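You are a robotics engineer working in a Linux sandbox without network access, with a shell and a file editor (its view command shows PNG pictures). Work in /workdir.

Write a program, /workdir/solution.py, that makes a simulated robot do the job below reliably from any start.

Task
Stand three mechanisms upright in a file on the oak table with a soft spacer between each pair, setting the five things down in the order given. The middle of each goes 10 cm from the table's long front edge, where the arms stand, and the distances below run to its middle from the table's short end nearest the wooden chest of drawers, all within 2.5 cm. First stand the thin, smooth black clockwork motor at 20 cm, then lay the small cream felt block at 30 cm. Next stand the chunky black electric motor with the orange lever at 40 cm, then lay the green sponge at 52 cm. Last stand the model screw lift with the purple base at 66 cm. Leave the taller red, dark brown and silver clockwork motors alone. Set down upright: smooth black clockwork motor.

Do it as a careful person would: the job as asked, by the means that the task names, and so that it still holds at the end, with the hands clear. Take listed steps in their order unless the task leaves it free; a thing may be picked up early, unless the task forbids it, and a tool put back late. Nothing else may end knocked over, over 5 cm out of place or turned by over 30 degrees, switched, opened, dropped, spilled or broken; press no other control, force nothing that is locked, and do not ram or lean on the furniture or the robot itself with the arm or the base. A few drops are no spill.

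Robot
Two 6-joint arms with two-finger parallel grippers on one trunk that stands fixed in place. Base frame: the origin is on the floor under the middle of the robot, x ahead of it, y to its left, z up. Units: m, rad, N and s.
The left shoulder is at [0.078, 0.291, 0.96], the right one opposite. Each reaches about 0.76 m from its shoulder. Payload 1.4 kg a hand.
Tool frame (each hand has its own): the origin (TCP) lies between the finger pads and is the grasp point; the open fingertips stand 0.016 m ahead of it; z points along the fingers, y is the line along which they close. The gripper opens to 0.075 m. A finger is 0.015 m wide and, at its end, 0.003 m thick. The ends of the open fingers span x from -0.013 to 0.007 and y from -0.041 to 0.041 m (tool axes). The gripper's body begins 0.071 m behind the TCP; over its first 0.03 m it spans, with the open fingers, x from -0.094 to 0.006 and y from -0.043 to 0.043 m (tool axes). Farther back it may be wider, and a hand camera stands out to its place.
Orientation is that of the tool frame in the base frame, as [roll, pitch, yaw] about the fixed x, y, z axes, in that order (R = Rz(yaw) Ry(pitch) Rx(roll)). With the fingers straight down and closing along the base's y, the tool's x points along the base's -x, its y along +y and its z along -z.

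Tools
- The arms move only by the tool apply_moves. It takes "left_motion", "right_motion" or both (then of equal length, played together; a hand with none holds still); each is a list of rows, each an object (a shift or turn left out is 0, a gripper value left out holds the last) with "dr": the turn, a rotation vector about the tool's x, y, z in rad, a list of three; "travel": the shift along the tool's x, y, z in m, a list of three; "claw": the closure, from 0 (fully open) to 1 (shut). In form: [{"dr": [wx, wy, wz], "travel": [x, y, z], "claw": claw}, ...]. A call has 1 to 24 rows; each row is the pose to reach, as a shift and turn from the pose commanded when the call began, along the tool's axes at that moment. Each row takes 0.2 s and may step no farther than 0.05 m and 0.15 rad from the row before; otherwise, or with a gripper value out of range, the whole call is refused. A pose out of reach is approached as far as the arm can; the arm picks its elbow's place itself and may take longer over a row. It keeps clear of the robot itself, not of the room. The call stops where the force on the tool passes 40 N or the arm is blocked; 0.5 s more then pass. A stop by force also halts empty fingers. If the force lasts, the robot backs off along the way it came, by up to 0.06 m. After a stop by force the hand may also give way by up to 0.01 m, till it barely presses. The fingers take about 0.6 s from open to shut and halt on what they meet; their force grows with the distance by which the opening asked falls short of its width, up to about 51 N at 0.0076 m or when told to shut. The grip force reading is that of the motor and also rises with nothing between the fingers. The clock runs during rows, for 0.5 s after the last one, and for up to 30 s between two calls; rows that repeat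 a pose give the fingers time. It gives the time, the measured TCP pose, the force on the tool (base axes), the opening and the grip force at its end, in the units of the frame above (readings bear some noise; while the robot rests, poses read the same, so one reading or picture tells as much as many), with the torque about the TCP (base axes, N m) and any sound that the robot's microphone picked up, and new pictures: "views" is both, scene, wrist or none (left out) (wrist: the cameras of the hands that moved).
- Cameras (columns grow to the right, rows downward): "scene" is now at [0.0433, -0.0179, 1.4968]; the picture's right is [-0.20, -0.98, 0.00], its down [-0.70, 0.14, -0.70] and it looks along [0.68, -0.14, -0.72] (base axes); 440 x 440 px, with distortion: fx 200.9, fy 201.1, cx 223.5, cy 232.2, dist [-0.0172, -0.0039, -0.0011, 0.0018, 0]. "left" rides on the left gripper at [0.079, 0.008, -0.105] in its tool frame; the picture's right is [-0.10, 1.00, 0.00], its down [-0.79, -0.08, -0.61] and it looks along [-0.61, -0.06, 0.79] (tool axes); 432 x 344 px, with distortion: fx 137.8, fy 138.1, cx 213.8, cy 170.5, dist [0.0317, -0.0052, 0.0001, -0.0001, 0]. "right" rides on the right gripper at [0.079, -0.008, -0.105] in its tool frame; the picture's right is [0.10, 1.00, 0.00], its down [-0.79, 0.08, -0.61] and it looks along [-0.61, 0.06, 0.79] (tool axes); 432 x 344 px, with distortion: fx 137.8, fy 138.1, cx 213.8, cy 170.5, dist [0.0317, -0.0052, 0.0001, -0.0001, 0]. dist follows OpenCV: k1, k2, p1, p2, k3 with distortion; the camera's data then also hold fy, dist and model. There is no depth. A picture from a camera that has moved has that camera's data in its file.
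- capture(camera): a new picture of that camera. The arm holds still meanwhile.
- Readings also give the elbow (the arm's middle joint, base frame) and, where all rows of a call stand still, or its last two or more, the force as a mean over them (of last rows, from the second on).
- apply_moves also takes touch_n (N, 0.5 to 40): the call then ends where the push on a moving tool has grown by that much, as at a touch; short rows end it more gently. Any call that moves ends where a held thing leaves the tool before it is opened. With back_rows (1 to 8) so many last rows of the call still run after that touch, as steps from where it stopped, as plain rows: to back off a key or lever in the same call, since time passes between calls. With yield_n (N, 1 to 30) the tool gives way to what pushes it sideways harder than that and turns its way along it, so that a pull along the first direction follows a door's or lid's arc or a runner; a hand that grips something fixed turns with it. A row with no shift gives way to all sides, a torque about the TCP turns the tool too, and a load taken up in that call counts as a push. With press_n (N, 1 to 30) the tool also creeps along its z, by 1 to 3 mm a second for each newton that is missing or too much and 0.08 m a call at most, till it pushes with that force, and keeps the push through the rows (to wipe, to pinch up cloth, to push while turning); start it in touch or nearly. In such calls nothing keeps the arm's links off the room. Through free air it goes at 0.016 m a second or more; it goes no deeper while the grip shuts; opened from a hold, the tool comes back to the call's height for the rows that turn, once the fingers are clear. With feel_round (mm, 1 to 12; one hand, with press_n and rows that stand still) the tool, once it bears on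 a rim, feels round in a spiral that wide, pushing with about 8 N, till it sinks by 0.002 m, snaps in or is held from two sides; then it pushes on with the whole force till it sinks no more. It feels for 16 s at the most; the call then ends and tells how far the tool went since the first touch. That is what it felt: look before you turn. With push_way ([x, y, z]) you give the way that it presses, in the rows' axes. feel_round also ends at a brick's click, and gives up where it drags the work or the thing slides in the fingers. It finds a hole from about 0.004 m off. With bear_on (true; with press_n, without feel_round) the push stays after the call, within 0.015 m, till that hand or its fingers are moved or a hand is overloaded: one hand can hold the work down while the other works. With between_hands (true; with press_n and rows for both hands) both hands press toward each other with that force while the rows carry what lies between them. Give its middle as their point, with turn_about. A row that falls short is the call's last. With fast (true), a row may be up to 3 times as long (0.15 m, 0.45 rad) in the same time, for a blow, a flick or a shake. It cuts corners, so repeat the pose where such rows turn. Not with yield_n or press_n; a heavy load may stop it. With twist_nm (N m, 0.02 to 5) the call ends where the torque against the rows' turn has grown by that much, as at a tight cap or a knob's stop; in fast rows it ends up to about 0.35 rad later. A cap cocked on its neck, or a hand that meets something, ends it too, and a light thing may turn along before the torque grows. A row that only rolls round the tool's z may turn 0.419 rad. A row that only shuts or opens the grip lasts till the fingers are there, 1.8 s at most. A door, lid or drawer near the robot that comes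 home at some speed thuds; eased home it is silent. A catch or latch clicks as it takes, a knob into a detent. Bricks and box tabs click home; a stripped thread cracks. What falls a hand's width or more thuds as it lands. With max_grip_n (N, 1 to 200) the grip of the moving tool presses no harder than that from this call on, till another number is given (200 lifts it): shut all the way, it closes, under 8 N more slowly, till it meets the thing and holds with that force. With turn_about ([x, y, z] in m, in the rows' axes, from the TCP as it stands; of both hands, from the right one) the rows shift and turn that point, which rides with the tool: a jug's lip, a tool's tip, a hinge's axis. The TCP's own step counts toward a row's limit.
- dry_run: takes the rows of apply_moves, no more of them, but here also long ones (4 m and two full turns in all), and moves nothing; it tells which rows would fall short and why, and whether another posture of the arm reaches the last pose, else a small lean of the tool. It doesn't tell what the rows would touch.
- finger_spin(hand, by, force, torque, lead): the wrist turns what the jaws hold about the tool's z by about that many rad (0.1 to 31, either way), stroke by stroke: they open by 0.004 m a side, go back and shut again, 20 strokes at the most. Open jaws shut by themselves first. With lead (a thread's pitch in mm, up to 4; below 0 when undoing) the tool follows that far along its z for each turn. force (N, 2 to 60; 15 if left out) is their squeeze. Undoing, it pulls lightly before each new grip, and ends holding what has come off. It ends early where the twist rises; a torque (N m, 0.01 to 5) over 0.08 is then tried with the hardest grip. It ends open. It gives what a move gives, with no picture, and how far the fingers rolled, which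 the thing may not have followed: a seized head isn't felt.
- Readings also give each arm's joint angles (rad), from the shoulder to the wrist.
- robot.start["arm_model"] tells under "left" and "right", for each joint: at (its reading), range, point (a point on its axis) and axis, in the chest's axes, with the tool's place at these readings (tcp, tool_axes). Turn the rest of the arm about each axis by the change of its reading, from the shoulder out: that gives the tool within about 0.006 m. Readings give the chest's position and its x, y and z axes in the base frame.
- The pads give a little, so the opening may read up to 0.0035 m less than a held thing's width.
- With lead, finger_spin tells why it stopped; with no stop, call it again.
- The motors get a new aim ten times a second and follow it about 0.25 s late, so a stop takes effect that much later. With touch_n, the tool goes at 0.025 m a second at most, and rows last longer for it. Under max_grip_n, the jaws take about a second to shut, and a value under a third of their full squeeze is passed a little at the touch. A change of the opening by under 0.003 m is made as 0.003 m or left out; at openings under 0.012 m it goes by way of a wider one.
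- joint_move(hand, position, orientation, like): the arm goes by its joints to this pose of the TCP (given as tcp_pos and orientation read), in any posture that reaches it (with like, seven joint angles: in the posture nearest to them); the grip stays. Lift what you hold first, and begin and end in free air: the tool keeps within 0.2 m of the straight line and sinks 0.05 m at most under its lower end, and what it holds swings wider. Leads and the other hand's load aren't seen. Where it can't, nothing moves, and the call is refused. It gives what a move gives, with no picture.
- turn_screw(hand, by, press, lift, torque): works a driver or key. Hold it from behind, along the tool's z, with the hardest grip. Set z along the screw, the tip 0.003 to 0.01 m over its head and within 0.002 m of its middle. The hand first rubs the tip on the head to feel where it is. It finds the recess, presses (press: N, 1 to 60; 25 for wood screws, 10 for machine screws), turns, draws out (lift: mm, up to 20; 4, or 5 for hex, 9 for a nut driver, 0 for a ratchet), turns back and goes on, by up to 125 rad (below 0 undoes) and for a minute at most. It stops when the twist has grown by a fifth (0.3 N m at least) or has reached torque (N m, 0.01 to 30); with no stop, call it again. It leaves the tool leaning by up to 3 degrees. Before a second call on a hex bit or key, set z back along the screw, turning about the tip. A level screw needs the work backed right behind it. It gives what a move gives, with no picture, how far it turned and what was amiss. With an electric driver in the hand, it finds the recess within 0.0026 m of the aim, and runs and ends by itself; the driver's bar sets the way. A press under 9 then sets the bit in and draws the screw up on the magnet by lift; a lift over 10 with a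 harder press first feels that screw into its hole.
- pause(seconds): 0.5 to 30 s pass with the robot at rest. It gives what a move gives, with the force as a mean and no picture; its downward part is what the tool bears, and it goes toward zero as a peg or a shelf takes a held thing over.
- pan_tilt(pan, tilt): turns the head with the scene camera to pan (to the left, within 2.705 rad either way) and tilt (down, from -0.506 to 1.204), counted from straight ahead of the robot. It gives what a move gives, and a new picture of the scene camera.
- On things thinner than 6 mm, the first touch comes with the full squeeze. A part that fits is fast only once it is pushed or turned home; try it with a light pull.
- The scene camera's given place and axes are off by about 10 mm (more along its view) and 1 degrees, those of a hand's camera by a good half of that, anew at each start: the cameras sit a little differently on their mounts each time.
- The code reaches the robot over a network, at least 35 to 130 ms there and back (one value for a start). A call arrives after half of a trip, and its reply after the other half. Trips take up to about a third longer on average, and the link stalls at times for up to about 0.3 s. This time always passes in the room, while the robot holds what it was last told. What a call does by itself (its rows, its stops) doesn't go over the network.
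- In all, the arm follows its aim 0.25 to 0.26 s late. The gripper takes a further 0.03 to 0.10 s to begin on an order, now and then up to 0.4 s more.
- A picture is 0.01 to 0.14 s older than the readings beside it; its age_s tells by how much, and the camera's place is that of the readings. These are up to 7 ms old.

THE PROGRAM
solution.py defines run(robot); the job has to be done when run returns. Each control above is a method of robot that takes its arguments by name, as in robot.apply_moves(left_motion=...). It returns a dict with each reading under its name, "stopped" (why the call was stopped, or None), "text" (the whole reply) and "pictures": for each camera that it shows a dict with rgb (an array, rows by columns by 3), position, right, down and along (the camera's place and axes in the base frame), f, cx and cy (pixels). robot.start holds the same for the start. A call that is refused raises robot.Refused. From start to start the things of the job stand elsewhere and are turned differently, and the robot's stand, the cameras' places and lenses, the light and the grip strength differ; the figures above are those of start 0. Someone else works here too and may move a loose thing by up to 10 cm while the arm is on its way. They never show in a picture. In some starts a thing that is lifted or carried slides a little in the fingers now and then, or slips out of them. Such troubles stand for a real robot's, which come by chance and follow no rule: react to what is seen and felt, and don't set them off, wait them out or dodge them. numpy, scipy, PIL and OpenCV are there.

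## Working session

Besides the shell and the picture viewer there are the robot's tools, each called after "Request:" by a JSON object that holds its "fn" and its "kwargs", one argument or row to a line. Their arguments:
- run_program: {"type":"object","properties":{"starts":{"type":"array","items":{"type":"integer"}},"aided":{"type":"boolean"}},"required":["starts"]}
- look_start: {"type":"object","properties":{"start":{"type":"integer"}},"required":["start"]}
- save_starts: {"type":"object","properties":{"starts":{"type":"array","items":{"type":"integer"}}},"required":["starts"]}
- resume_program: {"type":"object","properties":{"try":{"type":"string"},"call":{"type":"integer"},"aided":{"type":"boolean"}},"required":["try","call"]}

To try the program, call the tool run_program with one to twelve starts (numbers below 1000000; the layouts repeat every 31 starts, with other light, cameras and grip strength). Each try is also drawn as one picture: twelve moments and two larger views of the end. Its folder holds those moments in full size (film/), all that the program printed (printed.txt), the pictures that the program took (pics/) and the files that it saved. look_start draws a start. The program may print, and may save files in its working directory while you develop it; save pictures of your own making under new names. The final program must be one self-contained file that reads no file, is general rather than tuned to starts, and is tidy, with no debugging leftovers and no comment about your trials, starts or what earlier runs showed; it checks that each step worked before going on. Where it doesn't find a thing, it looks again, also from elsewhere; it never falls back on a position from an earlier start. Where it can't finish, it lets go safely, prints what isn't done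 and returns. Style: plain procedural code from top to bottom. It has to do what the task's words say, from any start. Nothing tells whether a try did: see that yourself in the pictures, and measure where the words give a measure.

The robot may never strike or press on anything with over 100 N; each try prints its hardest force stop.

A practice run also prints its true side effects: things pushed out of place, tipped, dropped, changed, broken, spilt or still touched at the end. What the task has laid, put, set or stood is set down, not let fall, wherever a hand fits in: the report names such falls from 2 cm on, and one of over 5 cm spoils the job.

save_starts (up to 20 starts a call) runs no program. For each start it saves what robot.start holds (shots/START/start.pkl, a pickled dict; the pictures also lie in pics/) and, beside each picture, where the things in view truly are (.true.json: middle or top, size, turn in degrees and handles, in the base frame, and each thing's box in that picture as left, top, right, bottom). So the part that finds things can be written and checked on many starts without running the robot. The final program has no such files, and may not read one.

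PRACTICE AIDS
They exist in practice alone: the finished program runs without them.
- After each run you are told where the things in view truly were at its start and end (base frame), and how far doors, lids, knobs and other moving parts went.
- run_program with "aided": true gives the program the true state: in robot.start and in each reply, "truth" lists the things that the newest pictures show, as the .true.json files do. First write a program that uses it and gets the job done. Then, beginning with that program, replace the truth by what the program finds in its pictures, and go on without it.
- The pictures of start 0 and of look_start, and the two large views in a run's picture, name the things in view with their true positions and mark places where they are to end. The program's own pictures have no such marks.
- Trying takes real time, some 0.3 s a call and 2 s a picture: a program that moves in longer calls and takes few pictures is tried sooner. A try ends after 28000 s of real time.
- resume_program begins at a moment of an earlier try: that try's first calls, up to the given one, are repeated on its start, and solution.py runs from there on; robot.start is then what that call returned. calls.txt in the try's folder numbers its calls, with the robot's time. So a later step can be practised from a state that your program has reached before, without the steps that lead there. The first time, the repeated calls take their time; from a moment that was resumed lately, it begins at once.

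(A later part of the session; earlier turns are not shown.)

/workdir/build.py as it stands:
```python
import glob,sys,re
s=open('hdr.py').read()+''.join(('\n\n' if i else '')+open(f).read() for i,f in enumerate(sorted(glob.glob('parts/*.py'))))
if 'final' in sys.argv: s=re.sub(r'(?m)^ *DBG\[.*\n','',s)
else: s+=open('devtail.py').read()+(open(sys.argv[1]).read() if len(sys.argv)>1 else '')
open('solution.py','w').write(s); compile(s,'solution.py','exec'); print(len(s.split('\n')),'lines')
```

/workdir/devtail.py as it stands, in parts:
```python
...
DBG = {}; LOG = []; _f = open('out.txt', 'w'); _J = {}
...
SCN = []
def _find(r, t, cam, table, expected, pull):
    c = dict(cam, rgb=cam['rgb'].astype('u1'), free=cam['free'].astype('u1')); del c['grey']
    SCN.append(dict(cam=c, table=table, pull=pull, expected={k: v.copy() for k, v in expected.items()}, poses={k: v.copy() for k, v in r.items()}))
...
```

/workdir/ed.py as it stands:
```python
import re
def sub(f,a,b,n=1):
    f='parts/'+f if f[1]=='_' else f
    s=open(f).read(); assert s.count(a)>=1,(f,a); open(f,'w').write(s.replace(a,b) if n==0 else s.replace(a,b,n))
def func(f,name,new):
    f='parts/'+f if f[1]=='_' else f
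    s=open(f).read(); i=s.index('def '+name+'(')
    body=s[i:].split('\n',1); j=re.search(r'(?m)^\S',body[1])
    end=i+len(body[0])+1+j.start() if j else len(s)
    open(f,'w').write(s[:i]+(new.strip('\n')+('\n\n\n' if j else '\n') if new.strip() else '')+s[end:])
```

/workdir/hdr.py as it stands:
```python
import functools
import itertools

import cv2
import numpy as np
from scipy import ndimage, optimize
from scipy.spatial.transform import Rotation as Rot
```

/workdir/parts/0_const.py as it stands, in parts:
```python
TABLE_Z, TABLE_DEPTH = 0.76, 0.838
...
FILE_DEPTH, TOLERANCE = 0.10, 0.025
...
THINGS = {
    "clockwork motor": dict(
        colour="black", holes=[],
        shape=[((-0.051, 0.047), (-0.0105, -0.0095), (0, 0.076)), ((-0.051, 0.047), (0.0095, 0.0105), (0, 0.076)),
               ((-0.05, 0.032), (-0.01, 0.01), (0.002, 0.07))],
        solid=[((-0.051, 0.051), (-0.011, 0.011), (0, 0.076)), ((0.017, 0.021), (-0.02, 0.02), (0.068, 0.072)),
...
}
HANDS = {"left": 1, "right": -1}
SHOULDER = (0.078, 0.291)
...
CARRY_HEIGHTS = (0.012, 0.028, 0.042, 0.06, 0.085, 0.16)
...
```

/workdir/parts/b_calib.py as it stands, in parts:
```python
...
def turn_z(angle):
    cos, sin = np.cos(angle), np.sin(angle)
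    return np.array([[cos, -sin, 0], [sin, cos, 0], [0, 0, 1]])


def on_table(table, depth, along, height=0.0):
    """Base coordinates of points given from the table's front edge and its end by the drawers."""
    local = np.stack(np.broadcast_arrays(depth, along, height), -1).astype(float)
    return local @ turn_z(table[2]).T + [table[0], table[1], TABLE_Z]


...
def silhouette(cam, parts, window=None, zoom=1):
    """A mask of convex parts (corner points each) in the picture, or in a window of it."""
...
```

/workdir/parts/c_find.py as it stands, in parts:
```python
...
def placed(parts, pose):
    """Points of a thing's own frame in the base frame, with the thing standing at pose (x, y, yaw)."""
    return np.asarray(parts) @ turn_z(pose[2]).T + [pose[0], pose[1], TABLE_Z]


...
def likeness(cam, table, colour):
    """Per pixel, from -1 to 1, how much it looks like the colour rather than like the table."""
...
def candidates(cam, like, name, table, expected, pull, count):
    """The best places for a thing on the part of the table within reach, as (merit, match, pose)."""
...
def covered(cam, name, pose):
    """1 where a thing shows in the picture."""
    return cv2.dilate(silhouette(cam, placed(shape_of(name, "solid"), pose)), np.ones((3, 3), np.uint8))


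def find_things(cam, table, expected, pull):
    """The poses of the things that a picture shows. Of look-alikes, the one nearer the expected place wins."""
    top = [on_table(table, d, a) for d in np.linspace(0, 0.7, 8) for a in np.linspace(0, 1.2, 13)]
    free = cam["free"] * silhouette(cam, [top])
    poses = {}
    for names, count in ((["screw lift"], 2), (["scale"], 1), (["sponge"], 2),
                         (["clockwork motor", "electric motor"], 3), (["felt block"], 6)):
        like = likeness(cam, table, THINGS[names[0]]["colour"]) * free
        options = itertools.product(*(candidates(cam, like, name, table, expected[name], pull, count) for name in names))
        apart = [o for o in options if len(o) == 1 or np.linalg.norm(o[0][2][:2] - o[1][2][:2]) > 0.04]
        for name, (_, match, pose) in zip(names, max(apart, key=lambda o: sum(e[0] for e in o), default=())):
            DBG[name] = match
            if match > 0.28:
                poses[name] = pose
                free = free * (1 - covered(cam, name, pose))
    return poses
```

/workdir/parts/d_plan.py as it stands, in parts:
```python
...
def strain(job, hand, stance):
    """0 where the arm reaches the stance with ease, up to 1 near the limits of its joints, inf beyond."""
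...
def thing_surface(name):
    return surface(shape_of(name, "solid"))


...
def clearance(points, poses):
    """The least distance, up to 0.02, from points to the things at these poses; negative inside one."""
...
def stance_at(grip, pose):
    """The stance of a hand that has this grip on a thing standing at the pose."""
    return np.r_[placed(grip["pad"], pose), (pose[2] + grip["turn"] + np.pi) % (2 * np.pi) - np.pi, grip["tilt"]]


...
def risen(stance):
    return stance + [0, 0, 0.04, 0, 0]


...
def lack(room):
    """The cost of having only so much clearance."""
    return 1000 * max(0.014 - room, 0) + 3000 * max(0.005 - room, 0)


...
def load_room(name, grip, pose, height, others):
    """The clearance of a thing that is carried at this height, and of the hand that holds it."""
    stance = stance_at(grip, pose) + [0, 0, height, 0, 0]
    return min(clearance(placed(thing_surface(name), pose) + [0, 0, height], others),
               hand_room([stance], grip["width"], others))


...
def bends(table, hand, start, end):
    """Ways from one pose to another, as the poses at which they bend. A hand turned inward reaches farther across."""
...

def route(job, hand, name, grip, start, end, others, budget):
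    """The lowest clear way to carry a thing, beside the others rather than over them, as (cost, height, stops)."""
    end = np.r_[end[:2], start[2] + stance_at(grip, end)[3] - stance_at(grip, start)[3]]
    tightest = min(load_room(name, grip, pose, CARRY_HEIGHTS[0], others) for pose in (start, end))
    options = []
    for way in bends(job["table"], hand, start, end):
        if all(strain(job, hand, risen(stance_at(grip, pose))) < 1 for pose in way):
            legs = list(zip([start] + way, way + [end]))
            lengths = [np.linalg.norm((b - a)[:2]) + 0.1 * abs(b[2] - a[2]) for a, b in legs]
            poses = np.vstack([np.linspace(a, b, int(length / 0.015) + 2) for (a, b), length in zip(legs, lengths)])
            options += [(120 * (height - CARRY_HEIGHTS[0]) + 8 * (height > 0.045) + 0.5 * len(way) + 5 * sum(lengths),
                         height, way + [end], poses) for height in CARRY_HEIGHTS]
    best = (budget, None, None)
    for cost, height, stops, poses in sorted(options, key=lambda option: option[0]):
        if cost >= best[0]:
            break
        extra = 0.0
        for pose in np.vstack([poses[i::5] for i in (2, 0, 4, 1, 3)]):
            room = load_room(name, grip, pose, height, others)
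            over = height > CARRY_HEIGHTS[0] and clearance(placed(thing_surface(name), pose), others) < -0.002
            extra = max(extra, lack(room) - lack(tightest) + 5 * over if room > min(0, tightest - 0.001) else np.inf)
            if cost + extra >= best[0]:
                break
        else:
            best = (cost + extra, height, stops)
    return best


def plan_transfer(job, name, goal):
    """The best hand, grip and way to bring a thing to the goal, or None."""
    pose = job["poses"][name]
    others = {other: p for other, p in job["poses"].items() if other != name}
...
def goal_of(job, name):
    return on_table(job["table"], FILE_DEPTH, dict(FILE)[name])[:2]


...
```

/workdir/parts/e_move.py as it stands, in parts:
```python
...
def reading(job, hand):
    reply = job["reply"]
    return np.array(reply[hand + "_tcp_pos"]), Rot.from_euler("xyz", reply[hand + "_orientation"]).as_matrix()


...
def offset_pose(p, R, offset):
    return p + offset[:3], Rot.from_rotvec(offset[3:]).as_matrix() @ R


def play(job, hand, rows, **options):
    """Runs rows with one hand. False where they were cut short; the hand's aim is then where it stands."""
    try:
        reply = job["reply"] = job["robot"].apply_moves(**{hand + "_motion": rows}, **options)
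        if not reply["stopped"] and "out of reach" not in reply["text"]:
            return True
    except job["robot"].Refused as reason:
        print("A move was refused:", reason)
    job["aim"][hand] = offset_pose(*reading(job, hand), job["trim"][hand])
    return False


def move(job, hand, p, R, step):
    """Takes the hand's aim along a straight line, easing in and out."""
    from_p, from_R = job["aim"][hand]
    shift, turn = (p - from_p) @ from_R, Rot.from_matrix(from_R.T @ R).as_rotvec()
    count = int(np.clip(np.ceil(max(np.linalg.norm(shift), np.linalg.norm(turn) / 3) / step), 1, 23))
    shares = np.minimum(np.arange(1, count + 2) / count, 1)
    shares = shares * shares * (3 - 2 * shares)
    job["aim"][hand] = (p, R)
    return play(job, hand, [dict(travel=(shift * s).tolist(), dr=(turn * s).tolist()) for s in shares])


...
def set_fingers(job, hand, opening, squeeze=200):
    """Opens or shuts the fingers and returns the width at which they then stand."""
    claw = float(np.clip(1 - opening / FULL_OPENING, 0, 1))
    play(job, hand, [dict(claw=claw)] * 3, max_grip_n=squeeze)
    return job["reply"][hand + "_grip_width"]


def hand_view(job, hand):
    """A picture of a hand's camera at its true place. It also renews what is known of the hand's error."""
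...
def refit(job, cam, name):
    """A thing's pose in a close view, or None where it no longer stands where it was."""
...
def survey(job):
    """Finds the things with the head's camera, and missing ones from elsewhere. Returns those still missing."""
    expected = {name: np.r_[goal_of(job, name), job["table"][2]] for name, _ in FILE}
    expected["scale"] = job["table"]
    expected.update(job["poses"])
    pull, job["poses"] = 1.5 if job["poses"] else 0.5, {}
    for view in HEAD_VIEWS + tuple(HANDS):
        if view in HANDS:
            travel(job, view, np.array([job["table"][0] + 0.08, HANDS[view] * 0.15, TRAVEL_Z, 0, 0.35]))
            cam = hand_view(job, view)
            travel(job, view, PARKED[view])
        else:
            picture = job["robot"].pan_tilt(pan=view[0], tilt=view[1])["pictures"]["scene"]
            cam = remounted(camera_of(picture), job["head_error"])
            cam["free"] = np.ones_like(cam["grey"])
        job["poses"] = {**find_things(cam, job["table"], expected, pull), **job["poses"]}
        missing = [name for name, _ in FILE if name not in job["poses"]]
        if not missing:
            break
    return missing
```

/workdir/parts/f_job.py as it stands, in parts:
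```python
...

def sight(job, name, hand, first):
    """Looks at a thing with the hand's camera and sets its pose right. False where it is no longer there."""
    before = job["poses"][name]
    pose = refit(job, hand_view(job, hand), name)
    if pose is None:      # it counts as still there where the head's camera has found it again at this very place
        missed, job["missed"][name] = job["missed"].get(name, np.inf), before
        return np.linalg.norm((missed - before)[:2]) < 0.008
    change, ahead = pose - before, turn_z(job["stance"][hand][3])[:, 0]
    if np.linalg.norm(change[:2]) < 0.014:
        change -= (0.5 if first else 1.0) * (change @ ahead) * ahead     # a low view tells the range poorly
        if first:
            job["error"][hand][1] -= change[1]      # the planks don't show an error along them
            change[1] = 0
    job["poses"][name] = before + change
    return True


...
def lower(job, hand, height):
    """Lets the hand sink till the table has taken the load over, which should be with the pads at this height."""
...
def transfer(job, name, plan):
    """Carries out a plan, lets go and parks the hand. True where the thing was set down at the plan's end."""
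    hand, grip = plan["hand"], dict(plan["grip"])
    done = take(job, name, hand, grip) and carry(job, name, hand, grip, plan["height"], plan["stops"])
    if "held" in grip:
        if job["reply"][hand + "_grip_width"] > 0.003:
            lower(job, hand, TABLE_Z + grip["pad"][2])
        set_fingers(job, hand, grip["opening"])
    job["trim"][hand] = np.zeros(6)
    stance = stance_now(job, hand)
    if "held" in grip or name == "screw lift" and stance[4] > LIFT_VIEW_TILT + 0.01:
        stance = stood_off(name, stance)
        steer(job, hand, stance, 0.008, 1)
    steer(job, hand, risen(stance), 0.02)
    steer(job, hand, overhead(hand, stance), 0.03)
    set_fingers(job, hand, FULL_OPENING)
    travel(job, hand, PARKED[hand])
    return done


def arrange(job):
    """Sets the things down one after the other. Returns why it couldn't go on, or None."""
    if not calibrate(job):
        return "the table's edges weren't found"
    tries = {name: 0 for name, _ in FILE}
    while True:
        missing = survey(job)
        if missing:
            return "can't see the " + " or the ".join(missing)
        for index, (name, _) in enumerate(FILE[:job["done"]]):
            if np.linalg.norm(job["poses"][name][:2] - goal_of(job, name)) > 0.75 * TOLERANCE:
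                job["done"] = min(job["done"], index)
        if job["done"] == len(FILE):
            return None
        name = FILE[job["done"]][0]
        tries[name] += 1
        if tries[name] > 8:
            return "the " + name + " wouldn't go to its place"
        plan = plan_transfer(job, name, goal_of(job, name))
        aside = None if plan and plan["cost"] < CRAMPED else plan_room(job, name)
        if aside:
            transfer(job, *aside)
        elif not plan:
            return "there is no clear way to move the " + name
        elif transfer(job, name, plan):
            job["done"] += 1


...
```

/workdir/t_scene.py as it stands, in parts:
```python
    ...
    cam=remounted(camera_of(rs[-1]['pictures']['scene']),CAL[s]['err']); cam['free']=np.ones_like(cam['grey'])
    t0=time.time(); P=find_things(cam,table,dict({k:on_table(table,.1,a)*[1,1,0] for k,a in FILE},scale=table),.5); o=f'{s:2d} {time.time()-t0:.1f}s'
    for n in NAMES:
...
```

View /workdir/v/a.png

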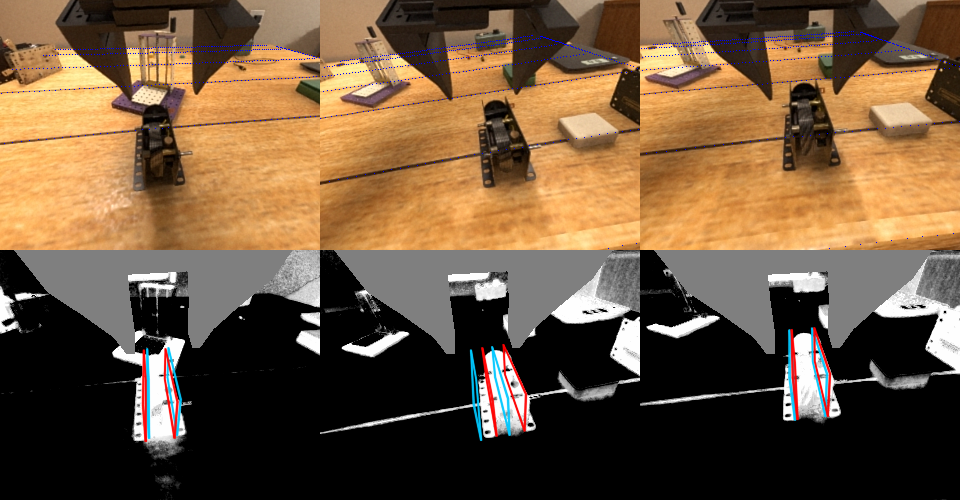

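```bash
cd /workdir
python - <<'E'
from ed import *
func('e_move.py','play','''def play(job, hand, rows, **options):
    """Runs rows with one hand. False where they were cut short; the hand's aim is then where it has got to."""
    try:
        reply = job["reply"] = job["robot"].apply_moves(**{hand + "_motion": rows}, **options)
    except job["robot"].Refused as reason:
        print("A move was refused:", reason)
    else:
        if reply["stopped"]:
            job["trim"][hand] = np.zeros(6)
        elif "out of reach" not in reply["text"]:
            return True
    job["aim"][hand] = offset_pose(*reading(job, hand), job["trim"][hand])
    return False
''')
sub('e_move.py','''job["poses"] = {**find_things(cam, job["table"], expected, pull), **job["poses"]}''','''job["poses"] = find_things(cam, job["table"], expected, pull, job["poses"])''')
func('c_find.py','find_things','''def find_things(cam, table, expected, pull, known):
    """The known poses and those that a picture adds. Of look-alikes, the one nearer the expected place wins."""
    top = [on_table(table, d, a) for d in np.linspace(0, 0.7, 8) for a in np.linspace(0, 1.2, 13)]
    poses = dict(known)
    for group, count in SEARCH_ORDER:
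        names = [name for name in group if name not in known]
        like = likeness(cam, table, THINGS[group[0]]["colour"]) * cam["free"] * silhouette(cam, [top])
        for name, pose in poses.items():
            like *= 1 - covered(cam, name, pose)
        options = itertools.product(*(candidates(cam, like, name, table, expected[name], pull, count)
                                      for name in names))
        apart = [o for o in options if len(o) < 2 or np.linalg.norm(o[0][2][:2] - o[1][2][:2]) > 0.04]
        for name, (_, match, pose) in zip(names, max(apart, key=lambda o: sum(e[0] for e in o), default=())):
            DBG[name] = match
            if match > 0.28 and clearance(placed(thing_surface(name), pose), poses) > -0.009:
                poses[name] = pose
    return poses
''')
sub('0_const.py','''HANDS = {''','''SEARCH_ORDER = ((["screw lift"], 2), (["scale"], 1), (["sponge"], 2), (["clockwork motor", "electric motor"], 3),
                (["felt block"], 6))              # with the number of places that are tried for each
HANDS = {''')
func('d_plan.py','route','''def route(job, hand, name, grip, start, end, others, budget):
    """The lowest clear way to carry a thing, beside the others rather than over them, as (cost, height, stops)."""
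    end = np.r_[end[:2], start[2] + stance_at(grip, end)[3] - stance_at(grip, start)[3]]
    groups = [(dict(others), 0.02)]       # a neighbour of either end may be passed as closely as it stands there
    for other, place in others.items():
        room = min(load_room(name, grip, pose, CARRY_HEIGHTS[0], {other: place}) for pose in (start, end))
        if lack(room):
            groups.append(({other: groups[0][0].pop(other)}, room))
    options = []
    for way in bends(job["table"], hand, start, end):
        if all(strain(job, hand, risen(stance_at(grip, pose))) < 1 for pose in way):
            legs = list(zip([start] + way, way + [end]))
            lengths = [np.linalg.norm((b - a)[:2]) + 0.1 * abs(b[2] - a[2]) for a, b in legs]
            poses = np.vstack([np.linspace(a, b, int(length / 0.015) + 2) for (a, b), length in zip(legs, lengths)])
            options += [(120 * (height - CARRY_HEIGHTS[0]) + 8 * (height > 0.045) + 0.5 * len(way) + 5 * sum(lengths),
                         height, way + [end], poses) for height in CARRY_HEIGHTS]
    best = (budget, None, None)
    for cost, height, stops, poses in sorted(options, key=lambda option: option[0]):
        if cost >= best[0]:
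            break
        extra = 0.0
        for pose, (group, least) in itertools.product(np.vstack([poses[i::5] for i in (2, 0, 4, 1, 3)]), groups):
            room = load_room(name, grip, pose, height, group)
            over = height > CARRY_HEIGHTS[0] and clearance(placed(thing_surface(name), pose), group) < -0.002
            extra = max(extra, lack(room) - lack(least) + 5 * over if room > min(0, least - 0.001) else np.inf)
            if cost + extra >= best[0]:
                break
        else:
            best = (cost + extra, height, stops)
    return best
''')
func('f_job.py','sight','''def sight(job, name, hand, first):
    """Looks at a thing with the hand's camera and sets its pose right. False where it may have been moved."""
    before = job["poses"][name]
    pose = refit(job, hand_view(job, hand), name)
    if pose is None or np.linalg.norm((pose - before)[:2]) > 0.014:
        missed, job["missed"][name] = job["missed"].get(name, np.inf), before
        if np.linalg.norm((missed - before)[:2]) > 0.008:     # till the head's camera finds it at this place again
            return False
    if pose is not None:
        change, ahead = pose - before, turn_z(job["stance"][hand][3])[:, 0]
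        if first:
            job["error"][hand][1] -= change[1]                # the planks don't show an error along them
            change[1] = 0
        job["poses"][name] = before + change - (0.5 if first else 1.0) * (change @ ahead) * ahead
    return True
''')
sub('f_job.py','''        if job["reply"][hand + "_grip_width"] > 0.003:
            lower(job, hand, TABLE_Z + grip["pad"][2])
        set_fingers(job, hand, grip["opening"])
''','''        loaded = job["reply"][hand + "_grip_width"] > 0.004
        if loaded:
            lower(job, hand, TABLE_Z + grip["pad"][2])
        set_fingers(job, hand, grip["opening"] if loaded else 0.007)      # empty ones may have shut inside a frame
''')
sub('f_job.py','''            if np.linalg.norm(job["poses"][name][:2] - goal_of(job, name)) > 0.75 * TOLERANCE:
''','''            strict = index == job["done"] - 1 and tries[name] < 3
            if np.linalg.norm(job["poses"][name][:2] - goal_of(job, name)) > (0.65 if strict else 0.8) * TOLERANCE:
''')
s=open('devtail.py').read()
s=s.replace("def _find(r, t, cam, table, expected, pull):","def _find(r, t, cam, table, expected, pull, known):")
open('devtail.py','w').write(s)
E
sed -i 's/scale=table),.5)/scale=table),.5,{})/' t_scene.py; python t_scene.py | tail -7; python t_plan.py 5 13 14 2>&1 | tail -20
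```

```text
22 1.6s |   4  -0  -0 0.64 |   1   1  -1 0.76 |   2   2   0 0.62 |  -2  -0   2 0.90 |   3   2  -0 0.54 [ 0.39  0.11 -0.01] 0.83
28 1.8s |   3  -0  -0 0.54 |   2   1  -1 0.65 |  -1   3   1 0.75 |   5   1   1 0.81 |   5   3  -1 0.54 [0.39 0.11 0.01] 0.8
clock [ 1.4282 -0.1251 -0.4976] [2.3731 0.4054 0.4633]
felt [ 0.8483  0.0991 -0.1794] [1.1163 0.8222 1.5111]
motor [0.5401 0.9989 0.2843] [1.9086 0.6067 0.5961]
sponge [1.609  0.0474 0.3726] [1.8162 0.8318 0.8749]
lift [ 3.1208  1.8008 -0.2292] [1.3014 0.6644 0.5258]
 5   3s |  2 r t30 r20 h1 | 20 r t45 r12 h1c y90 |  3 l t25 r20 h1 | 10 l t40 r17 h4c x0 y0 |  7 l t68 r16 h1 y0
13   2s |  2 r t25 r20 h1 |  4 r t25 r20 h1 y25 |  3 l t25 r20 h1 | 15 r t50 r 7 h1c x0 y0 |  7 l t68 r16 h1 y0
14   3s |  2 r t25 r20 h1 |  5 l t35 r13 h1 y6 |  3 l t25 r20 h1 | 19 l t50 r19 h1c x-12 y0 |  7 l t68 r16 h1 y0
```

```bash
cd /workdir && python - <<'E'
from ed import *
func('e_move.py','play','''def play(job, hand, rows, aim=None, **options):
    """Runs rows that lead one hand to a new aim. False where they were cut short."""
    try:
        reply = job["reply"] = job["robot"].apply_moves(**{hand + "_motion": rows}, **options)
    except job["robot"].Refused as reason:
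        print("A move was refused:", reason)
        return False
    if reply["stopped"] or "out of reach" in reply["text"]:
        job["aim"][hand] = offset_pose(*reading(job, hand), np.zeros(6) if reply["stopped"] else job["trim"][hand])
        return False
    job["aim"][hand] = aim or job["aim"][hand]
    return True
''')
sub('e_move.py','''    job["aim"][hand] = (p, R)
    return play(job, hand, [dict(travel=(shift * s).tolist(), dr=(turn * s).tolist()) for s in shares])''','''    return play(job, hand, [dict(travel=(shift * s).tolist(), dr=(turn * s).tolist()) for s in shares], (p, R))''')
sub('f_job.py','''        if first:
            job["error"][hand][1] -= change[1]                # the planks don't show an error along them
            change[1] = 0
        job["poses"][name] = before + change - (0.5 if first else 1.0) * (change @ ahead) * ahead
''','''        change -= (0.5 if first else 1.0) * (change @ ahead) * ahead      # a low view tells the range poorly
        if first:
            job["error"][hand][1] -= change[1]                # the planks don't show an error along them
            change[1] = 0
        job["poses"][name] = before + change
''')
E
python build.py && cp solution.py sol_016.py
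```

```text
1139 lines
```

Request:
{"fn": "run_program", "kwargs": {
  "starts": [16,22,23,24,25,26,27,28,29,30]
}}

```text
start 16: the program ran to its end; ended at 394 s after 248 calls; force stops 0; side effects: none; picture: runs/016_start16/film.png
truly, at the start (base frame, m): smooth black clockwork motor middle [0.508, -0.19, 0.798], turned 0.0 degrees; table front top [0.46, 0.6, 0.76], turned -90.0 degrees; hard felt polishing block middle [0.544, -0.085, 0.771], turned 89.0 degrees; electric motor middle [0.544, 0.13, 0.792], turned 0.0 degrees; sponge middle [0.634, -0.07, 0.776]; model screw lift middle [0.681, 0.295, 0.831], turned -90.0 degrees; electric motor shaft middle [0.516, 0.117, 0.792], turned to 0.0 degrees (shut 0.0, open 360.0); smooth black clockwork motor drive shaft middle [0.527, -0.191, 0.83], turned to 0.0 degrees (shut 0.0, open 360.0); lift screw crank middle [0.718, 0.281, 0.878], turned to -0.0 degrees (shut 0.0, open 2160.0)
truly, at the end (base frame, m): smooth black clockwork motor middle [0.424, -0.202, 0.798], turned 0.0 degrees; table front top [0.46, 0.6, 0.76], turned -90.0 degrees; hard felt polishing block middle [0.433, -0.103, 0.771], turned 91.0 degrees; electric motor middle [0.43, 0.011, 0.792], turned -1.0 degrees; sponge middle [0.437, 0.111, 0.776]; model screw lift middle [0.431, 0.259, 0.831], turned -87.0 degrees
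truly, parts that move: electric motor shaft turns from 0 (shut) to 360 (open) degrees: 0 at the start, 0 to 0 on the way, 0 at the end; smooth black clockwork motor drive shaft turns from 0 (shut) to 360 (open) degrees: 0 at the start, 0 to 0 on the way, 0 at the end; lift screw crank turns from 0 (shut) to 2160 (open) degrees: -0 at the start, -0 to -0 on the way, 0 at the end; lift platform slides from 0 (shut) to 49 (open) mm: -0 at the start, -0 to -0 on the way, -0 at the end; kitchen scale tare button slides from 0 (shut) to 2 (open) mm: -0 at the start, -0 to -0 on the way, -0 at the end; smooth black clockwork motor winding square turns from 0 (shut) to -360 (open) degrees: 0 at the start, 0 to 0 on the way, 0 at the end; electric motor reversing lever turns from 0 (shut) to 28 (open) degrees: 0 at the start, 0 to 0 on the way, 0 at the end; smooth black motor brake lever turns from 0 (shut) to -22 (open) degrees: 0 at the start, 0 to 0 on the way, 0 at the end
All five things are in their places.

start 22: the program ran to its end; ended at 299 s after 194 calls; force stops 0; side effects: none; picture: runs/016_start22/film.png
truly, at the start (base frame, m): smooth black clockwork motor middle [0.572, -0.186, 0.798], turned 0.0 degrees; table front top [0.51, 0.6, 0.76], turned -90.0 degrees; hard felt polishing block middle [0.623, -0.066, 0.771], turned 46.0 degrees; electric motor middle [0.581, 0.064, 0.792], turned 0.0 degrees; sponge middle [0.687, -0.148, 0.776]; model screw lift middle [0.582, 0.31, 0.831], turned -90.0 degrees; electric motor shaft middle [0.553, 0.051, 0.792], turned to 0.0 degrees (shut 0.0, open 360.0); lift screw crank middle [0.619, 0.296, 0.878], turned to -0.0 degrees (shut 0.0, open 2160.0); lift platform middle [0.595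, 0.31, 0.781], slid to -0.0 (shut 0.0, open 0.049)
truly, at the end (base frame, m): smooth black clockwork motor middle [0.476, -0.201, 0.798], turned 0.0 degrees; table front top [0.51, 0.6, 0.76], turned -90.0 degrees; hard felt polishing block middle [0.487, -0.104, 0.771], turned 0.0 degrees; electric motor middle [0.476, 0.005, 0.792], turned -1.0 degrees; sponge middle [0.49, 0.118, 0.776]; model screw lift middle [0.493, 0.264, 0.831], turned -90.0 degrees
truly, parts that move: electric motor shaft turns from 0 (shut) to 360 (open) degrees: 0 at the start, 0 to 0 on the way, -0 at the end; lift screw crank turns from 0 (shut) to 2160 (open) degrees: -0 at the start, -0 to -0 on the way, -0 at the end; lift platform slides from 0 (shut) to 49 (open) mm: -0 at the start, -0 to -0 on the way, -0 at the end; smooth black clockwork motor drive shaft turns from 0 (shut) to 360 (open) degrees: 0 at the start, 0 to 0 on the way, 0 at the end; kitchen scale tare button slides from 0 (shut) to 2 (open) mm: -0 at the start, -0 to -0 on the way, -0 at the end; electric motor reversing lever turns from 0 (shut) to 28 (open) degrees: 0 at the start, 0 to 0 on the way, 0 at the end; speed knob turns from 0 (shut) to 270 (open) degrees: 0 at the start, 0 to 0 on the way, 0 at the end; nickel motor brake lever turns from 0 (shut) to 20 (open) degrees: -0 at the start, -0 to -0 on the way, -0 at the end
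All five things are in their places.

start 23: the program ran to its end; ended at 291 s after 185 calls; force stops 0; side effects: none; picture: runs/016_start23/film.png
truly, at the start (base frame, m): smooth black clockwork motor middle [0.472, -0.106, 0.798], turned 0.0 degrees; table front top [0.41, 0.65, 0.76], turned -90.0 degrees; hard felt polishing block middle [0.457, -0.04, 0.771], turned 61.0 degrees; electric motor middle [0.457, 0.148, 0.792], turned 0.0 degrees; sponge middle [0.554, -0.021, 0.776]; model screw lift middle [0.583, 0.3, 0.831], turned -90.0 degrees; electric motor shaft middle [0.429, 0.135, 0.792], turned to 0.0 degrees (shut 0.0, open 360.0); smooth black clockwork motor drive shaft middle [0.491, -0.107, 0.83], turned to 0.0 degrees (shut 0.0, open 360.0); lift screw crank middle [0.62, 0.286, 0.878], turned to -0.0 degrees (shut 0.0, open 2160.0); lift platform middle [0.596, 0.3, 0.781], slid to -0.0 (shut 0.0, open 0.049)
truly, at the end (base frame, m): smooth black clockwork motor middle [0.377, -0.153, 0.798], turned 0.0 degrees; table front top [0.41, 0.65, 0.76], turned -90.0 degrees; hard felt polishing block middle [0.383, -0.049, 0.771], turned 90.0 degrees; electric motor middle [0.373, 0.051, 0.792], turned -1.0 degrees; sponge middle [0.385, 0.169, 0.776]; model screw lift middle [0.382, 0.308, 0.831], turned -91.0 degrees; lift screw crank middle [0.419, 0.294, 0.878], turned to -0.0 degrees (shut 0.0, open 2160.0); lift platform middle [0.395, 0.308, 0.781], slid to -0.0 (shut 0.0, open 0.049)
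truly, parts that move: electric motor shaft turns from 0 (shut) to 360 (open) degrees: 0 at the start, 0 to 0 on the way, -0 at the end; smooth black clockwork motor drive shaft turns from 0 (shut) to 360 (open) degrees: 0 at the start, 0 to 0 on the way, -0 at the end; lift screw crank turns from 0 (shut) to 2160 (open) degrees: -0 at the start, -0 to -0 on the way, -0 at the end; lift platform slides from 0 (shut) to 49 (open) mm: -0 at the start, -0 to -0 on the way, -0 at the end; kitchen scale tare button slides from 0 (shut) to 2 (open) mm: -0 at the start, -0 to -0 on the way, -0 at the end; electric motor reversing lever turns from 0 (shut) to 28 (open) degrees: 0 at the start, 0 to 0 on the way, 0 at the end; smooth black motor brake lever turns from 0 (shut) to -22 (open) degrees: 0 at the start, 0 to 0 on the way, 0 at the end; speed knob turns from 0 (shut) to 270 (open) degrees: 0 at the start, 0 to 0 on the way, 0 at the end
All five things are in their places.

start 24: the program ran to its end; ended at 271 s after 183 calls; force stops 0; side effects: none; picture: runs/016_start24/film.png
truly, at the start (base frame, m): smooth black clockwork motor middle [0.485, -0.172, 0.798], turned 0.0 degrees; table front top [0.46, 0.55, 0.76], turned -90.0 degrees; hard felt polishing block middle [0.476, -0.099, 0.771], turned 49.0 degrees; electric motor middle [0.52, 0.075, 0.792], turned 0.0 degrees; sponge middle [0.587, -0.062, 0.776]; model screw lift middle [0.575, 0.194, 0.831], turned -90.0 degrees; electric motor shaft middle [0.492, 0.062, 0.792], turned to 0.0 degrees (shut 0.0, open 360.0); lift screw crank middle [0.612, 0.18, 0.878], turned to -0.0 degrees (shut 0.0, open 2160.0); lift platform middle [0.588, 0.194, 0.781], slid to -0.0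 (shut 0.0, open 0.049); smooth black clockwork motor drive shaft middle [0.504, -0.173, 0.83], turned to 0.0 degrees (shut 0.0, open 360.0)
truly, at the end (base frame, m): smooth black clockwork motor middle [0.432, -0.251, 0.798], turned 1.0 degrees; table front top [0.46, 0.55, 0.76], turned -90.0 degrees; hard felt polishing block middle [0.433, -0.148, 0.771], turned 1.0 degrees; electric motor middle [0.429, -0.047, 0.792], turned 1.0 degrees; sponge middle [0.436, 0.069, 0.776]; model screw lift middle [0.43, 0.206, 0.831], turned -88.0 degrees
truly, parts that move: electric motor shaft turns from 0 (shut) to 360 (open) degrees: 0 at the start, 0 to 0 on the way, -0 at the end; lift screw crank turns from 0 (shut) to 2160 (open) degrees: -0 at the start, -0 to 0.1 on the way, -0 at the end; lift platform slides from 0 (shut) to 49 (open) mm: -0 at the start, -0 to -0 on the way, -0 at the end; smooth black clockwork motor drive shaft turns from 0 (shut) to 360 (open) degrees: 0 at the start, 0 to 0 on the way, 0 at the end; kitchen scale tare button slides from 0 (shut) to 2 (open) mm: -0 at the start, -0 to -0 on the way, -0 at the end; electric motor reversing lever turns from 0 (shut) to 28 (open) degrees: 0 at the start, 0 to 0 on the way, 0 at the end; power switch slides from 0 (shut) to 12 (open) mm: 0 at the start, 0 to 0 on the way, 0 at the end; outer terminal nut neck slides from 0 (shut) to 1 (open) mm: 0 at the start, 0 to 0 on the way, 0 at the end
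All five things are in their places.

start 25: the program ran to its end; ended at 283 s after 179 calls; force stops 0; side effects: none; picture: runs/016_start25/film.png
truly, at the start (base frame, m): smooth black clockwork motor middle [0.476, -0.172, 0.798], turned 0.0 degrees; table front top [0.41, 0.6, 0.76], turned -90.0 degrees; hard felt polishing block middle [0.486, -0.056, 0.771], turned 35.0 degrees; electric motor middle [0.478, 0.145, 0.792], turned 0.0 degrees; sponge middle [0.585, -0.091, 0.776]; model screw lift middle [0.534, 0.4, 0.831], turned -90.0 degrees; electric motor shaft middle [0.45, 0.132, 0.792], turned to 0.0 degrees (shut 0.0, open 360.0); lift screw crank middle [0.571, 0.386, 0.878], turned to -0.0 degrees (shut 0.0, open 2160.0); smooth black clockwork motor drive shaft middle [0.495, -0.173, 0.83], turned to 0.0 degrees (shut 0.0, open 360.0); lift platform middle [0.547, 0.4, 0.781], slid to -0.0 (shut 0.0, open 0.049)
truly, at the end (base frame, m): smooth black clockwork motor middle [0.381, -0.2, 0.798], turned 0.0 degrees; table front top [0.41, 0.6, 0.76], turned -90.0 degrees; hard felt polishing block middle [0.382, -0.102, 0.771], turned 1.0 degrees; electric motor middle [0.381, 0.005, 0.792], turned 0.0 degrees; sponge middle [0.385, 0.12, 0.776]; model screw lift middle [0.381, 0.262, 0.831], turned -89.0 degrees; lift screw crank middle [0.418, 0.249, 0.878], turned to -0.0 degrees (shut 0.0, open 2160.0)
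truly, parts that move: electric motor shaft turns from 0 (shut) to 360 (open) degrees: 0 at the start, 0 to 0 on the way, 0 at the end; lift screw crank turns from 0 (shut) to 2160 (open) degrees: -0 at the start, -0 to 0.2 on the way, -0 at the end; smooth black clockwork motor drive shaft turns from 0 (shut) to 360 (open) degrees: 0 at the start, 0 to 0 on the way, 0 at the end; lift platform slides from 0 (shut) to 49 (open) mm: -0 at the start, -0 to -0 on the way, -0 at the end; kitchen scale tare button slides from 0 (shut) to 2 (open) mm: -0 at the start, -0 to -0 on the way, -0 at the end; electric motor reversing lever turns from 0 (shut) to 28 (open) degrees: 0 at the start, 0 to 0 on the way, 0 at the end; speed knob turns from 0 (shut) to 270 (open) degrees: 0 at the start, 0 to 0 on the way, 0 at the end; nickel motor reversing lever turns from 0 (shut) to 24 (open) degrees: -0 at the start, -0 to -0 on the way, -0 at the end
All five things are in their places.

start 26: the program ran to its end; ended at 273 s after 183 calls; force stops 0; side effects: none; picture: runs/016_start26/film.png
truly, at the start (base frame, m): smooth black clockwork motor middle [0.49, -0.153, 0.798], turned 0.0 degrees; table front top [0.46, 0.6, 0.76], turned -90.0 degrees; hard felt polishing block middle [0.468, 0.002, 0.771], turned 178.0 degrees; electric motor middle [0.543, 0.134, 0.792], turned 0.0 degrees; sponge middle [0.62, -0.081, 0.776]; model screw lift middle [0.687, 0.316, 0.831], turned -90.0 degrees; lift screw crank middle [0.724, 0.302, 0.878], turned to -0.0 degrees (shut 0.0, open 2160.0); smooth black clockwork motor drive shaft middle [0.509, -0.153, 0.83], turned to 0.0 degrees (shut 0.0, open 360.0); lift platform middle [0.7, 0.316, 0.781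], slid to -0.0 (shut 0.0, open 0.049)
truly, at the end (base frame, m): smooth black clockwork motor middle [0.425, -0.201, 0.798], turned 0.0 degrees; table front top [0.46, 0.6, 0.76], turned -90.0 degrees; hard felt polishing block middle [0.433, -0.1, 0.771], turned -179.0 degrees; electric motor middle [0.426, 0.008, 0.792], turned -1.0 degrees; sponge middle [0.435, 0.121, 0.776]; model screw lift middle [0.43, 0.262, 0.831], turned -92.0 degrees
truly, parts that move: lift screw crank turns from 0 (shut) to 2160 (open) degrees: -0 at the start, -0 to -0 on the way, -0 at the end; smooth black clockwork motor drive shaft turns from 0 (shut) to 360 (open) degrees: 0 at the start, 0 to 0 on the way, 0 at the end; lift platform slides from 0 (shut) to 49 (open) mm: -0 at the start, -0 to -0 on the way, -0 at the end; electric motor shaft turns from 0 (shut) to 360 (open) degrees: 0 at the start, 0 to 0 on the way, 0 at the end; kitchen scale tare button slides from 0 (shut) to 2 (open) mm: -0 at the start, -0 to -0 on the way, -0 at the end; electric motor reversing lever turns from 0 (shut) to 28 (open) degrees: 0 at the start, 0 to 0 on the way, 0 at the end; speed knob turns from 0 (shut) to 270 (open) degrees: 0 at the start, 0 to 0 on the way, 0 at the end; nickel motor reversing lever turns from 0 (shut) to 24 (open) degrees: -0 at the start, -0 to -0 on the way, -0 at the end
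All five things are in their places.

start 27: the program ran to its end; ended at 279 s after 185 calls; force stops 0; side effects: none; picture: runs/016_start27/film.png
truly, at the start (base frame, m): smooth black clockwork motor middle [0.483, -0.162, 0.798], turned 0.0 degrees; table front top [0.41, 0.6, 0.76], turned -90.0 degrees; hard felt polishing block middle [0.511, -0.018, 0.771], turned -100.0 degrees; electric motor middle [0.499, 0.096, 0.792], turned 0.0 degrees; sponge middle [0.607, -0.064, 0.776]; model screw lift middle [0.527, 0.229, 0.831], turned -90.0 degrees; electric motor shaft middle [0.471, 0.083, 0.792], turned to 0.0 degrees (shut 0.0, open 360.0); lift screw crank middle [0.564, 0.215, 0.878], turned to -0.0 degrees (shut 0.0, open 2160.0); lift platform middle [0.54, 0.229, 0.781], slid to -0.0 (shut 0.0, open 0.049); smooth black clockwork motor drive shaft middle [0.502, -0.163, 0.83], turned to 0.0 degrees (shut 0.0, open 360.0)
truly, at the end (base frame, m): smooth black clockwork motor middle [0.381, -0.201, 0.798], turned 0.0 degrees; table front top [0.41, 0.6, 0.76], turned -90.0 degrees; hard felt polishing block middle [0.384, -0.101, 0.771], turned -90.0 degrees; electric motor middle [0.375, 0.005, 0.792], turned 0.0 degrees; sponge middle [0.381, 0.122, 0.776]; model screw lift middle [0.381, 0.258, 0.831], turned -89.0 degrees
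truly, parts that move: electric motor shaft turns from 0 (shut) to 360 (open) degrees: 0 at the start, 0 to 0 on the way, -0 at the end; lift screw crank turns from 0 (shut) to 2160 (open) degrees: -0 at the start, -0 to -0 on the way, -0 at the end; lift platform slides from 0 (shut) to 49 (open) mm: -0 at the start, -0 to -0 on the way, -0 at the end; smooth black clockwork motor drive shaft turns from 0 (shut) to 360 (open) degrees: 0 at the start, 0 to 0 on the way, -0 at the end; kitchen scale tare button slides from 0 (shut) to 2 (open) mm: -0 at the start, -0 to -0 on the way, -0 at the end; electric motor reversing lever turns from 0 (shut) to 28 (open) degrees: 0 at the start, 0 to 0 on the way, 0 at the end
All five things are in their places.

start 28: the program ran to its end; ended at 293 s after 196 calls; force stops 0; side effects: none; picture: runs/016_start28/film.png
truly, at the start (base frame, m): smooth black clockwork motor middle [0.591, -0.177, 0.798], turned 0.0 degrees; table front top [0.51, 0.6, 0.76], turned -90.0 degrees; hard felt polishing block middle [0.517, 0.043, 0.771], turned 32.0 degrees; electric motor middle [0.586, 0.135, 0.792], turned 0.0 degrees; sponge middle [0.723, -0.149, 0.776]; model screw lift middle [0.668, 0.406, 0.831], turned -90.0 degrees
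truly, at the end (base frame, m): smooth black clockwork motor middle [0.476, -0.201, 0.798], turned 0.0 degrees; table front top [0.51, 0.6, 0.76], turned -90.0 degrees; hard felt polishing block middle [0.479, -0.1, 0.771], turned 0.0 degrees; electric motor middle [0.479, 0.007, 0.792], turned -1.0 degrees; sponge middle [0.481, 0.125, 0.776]; model screw lift middle [0.479, 0.26, 0.831], turned -88.0 degrees
truly, parts that move: lift screw crank turns from 0 (shut) to 2160 (open) degrees: -0 at the start, -0 to 0.2 on the way, 0.2 at the end; lift platform slides from 0 (shut) to 49 (open) mm: -0 at the start, -0 to -0 on the way, 0 at the end; electric motor shaft turns from 0 (shut) to 360 (open) degrees: 0 at the start, 0 to 0 on the way, -0 at the end; smooth black clockwork motor drive shaft turns from 0 (shut) to 360 (open) degrees: 0 at the start, 0 to 0 on the way, 0 at the end; kitchen scale tare button slides from 0 (shut) to 2 (open) mm: -0 at the start, -0 to -0 on the way, -0 at the end; electric motor reversing lever turns from 0 (shut) to 28 (open) degrees: 0 at the start, 0 to 0 on the way, 0 at the end; outer terminal nut turns from 0 (shut) to 360 (open) degrees: -0 at the start, -0 to -0 on the way, -0 at the end; speed knob turns from 0 (shut) to 270 (open) degrees: 0 at the start, 0 to 0 on the way, 0 at the end
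All five things are in their places.

start 29: the program ran to its end; ended at 331 s after 220 calls; force stops 0; side effects: none; picture: runs/016_start29/film.png
truly, at the start (base frame, m): smooth black clockwork motor middle [0.488, -0.22, 0.798], turned 0.0 degrees; table front top [0.41, 0.55, 0.76], turned -90.0 degrees; hard felt polishing block middle [0.457, -0.005, 0.771], turned 178.0 degrees; electric motor middle [0.505, 0.168, 0.792], turned 0.0 degrees; sponge middle [0.593, -0.124, 0.776]; model screw lift middle [0.548, 0.342, 0.831], turned -90.0 degrees; electric motor shaft middle [0.477, 0.155, 0.792], turned to 0.0 degrees (shut 0.0, open 360.0); lift screw crank middle [0.585, 0.328, 0.878], turned to -0.0 degrees (shut 0.0, open 2160.0); smooth black clockwork motor drive shaft middle [0.507, -0.221, 0.83], turned to 0.0 degrees (shut 0.0, open 360.0); lift platform middle [0.561, 0.342, 0.781], slid to -0.0 (shut 0.0, open 0.049)
truly, at the end (base frame, m): smooth black clockwork motor middle [0.376, -0.25, 0.798], turned 0.0 degrees; table front top [0.41, 0.55, 0.76], turned -90.0 degrees; hard felt polishing block middle [0.381, -0.15, 0.771], turned 180.0 degrees; electric motor middle [0.382, -0.045, 0.792], turned -1.0 degrees; sponge middle [0.387, 0.062, 0.776]; model screw lift middle [0.381, 0.21, 0.831], turned -92.0 degrees
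truly, parts that move: electric motor shaft turns from 0 (shut) to 360 (open) degrees: 0 at the start, 0 to 0 on the way, -0 at the end; lift screw crank turns from 0 (shut) to 2160 (open) degrees: -0 at the start, -0 to -0 on the way, -0 at the end; smooth black clockwork motor drive shaft turns from 0 (shut) to 360 (open) degrees: 0 at the start, 0 to 0 on the way, 0 at the end; lift platform slides from 0 (shut) to 49 (open) mm: -0 at the start, -0 to -0 on the way, -0 at the end; kitchen scale tare button slides from 0 (shut) to 2 (open) mm: -0 at the start, -0 to -0 on the way, -0 at the end; electric motor reversing lever turns from 0 (shut) to 28 (open) degrees: 0 at the start, 0 to 0 on the way, 0 at the end; speed knob turns from 0 (shut) to 270 (open) degrees: 0 at the start, 0 to 0 on the way, 0 at the end; nickel motor reversing lever turns from 0 (shut) to 24 (open) degrees: -0 at the start, -0 to -0 on the way, -0 at the end
All five things are in their places.

start 30: the program ran to its end; ended at 281 s after 184 calls; force stops 0; side effects: none; picture: runs/016_start30/film.png
truly, at the start (base frame, m): smooth black clockwork motor middle [0.5, -0.15, 0.798], turned 0.0 degrees; table front top [0.46, 0.65, 0.76], turned -90.0 degrees; hard felt polishing block middle [0.578, 0.028, 0.771], turned 15.0 degrees; electric motor middle [0.539, 0.126, 0.792], turned 0.0 degrees; sponge middle [0.537, -0.055, 0.776]; model screw lift middle [0.566, 0.284, 0.831], turned -90.0 degrees; electric motor shaft middle [0.511, 0.113, 0.792], turned to 0.0 degrees (shut 0.0, open 360.0); lift screw crank middle [0.603, 0.27, 0.878], turned to -0.0 degrees (shut 0.0, open 2160.0); lift platform middle [0.579, 0.284, 0.781], slid to -0.0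 (shut 0.0, open 0.049); smooth black clockwork motor drive shaft middle [0.519, -0.15, 0.83], turned to 0.0 degrees (shut 0.0, open 360.0)
truly, at the end (base frame, m): smooth black clockwork motor middle [0.423, -0.153, 0.798], turned 1.0 degrees; table front top [0.46, 0.65, 0.76], turned -90.0 degrees; hard felt polishing block middle [0.429, -0.046, 0.771], turned -2.0 degrees; electric motor middle [0.426, 0.055, 0.792], turned 1.0 degrees; sponge middle [0.433, 0.166, 0.776]; model screw lift middle [0.432, 0.306, 0.831], turned -90.0 degrees; lift screw crank middle [0.469, 0.292, 0.878], turned to -0.0 degrees (shut 0.0, open 2160.0)
truly, parts that move: electric motor shaft turns from 0 (shut) to 360 (open) degrees: 0 at the start, 0 to 0 on the way, -0 at the end; lift screw crank turns from 0 (shut) to 2160 (open) degrees: -0 at the start, -0 to 0.1 on the way, -0 at the end; lift platform slides from 0 (shut) to 49 (open) mm: -0 at the start, -0 to -0 on the way, -0 at the end; smooth black clockwork motor drive shaft turns from 0 (shut) to 360 (open) degrees: 0 at the start, 0 to 0 on the way, -0 at the end; kitchen scale tare button slides from 0 (shut) to 2 (open) mm: -0 at the start, -0 to -0 on the way, -0 at the end; electric motor reversing lever turns from 0 (shut) to 28 (open) degrees: 0 at the start, 0 to 0 on the way, 0 at the end; smooth black motor brake lever turns from 0 (shut) to -22 (open) degrees: 0 at the start, 0 to 0 on the way, 0 at the end; outer terminal nut turns from 0 (shut) to 360 (open) degrees: 0 at the start, 0 to 0 on the way, 0 at the end
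All five things are in their places.
```

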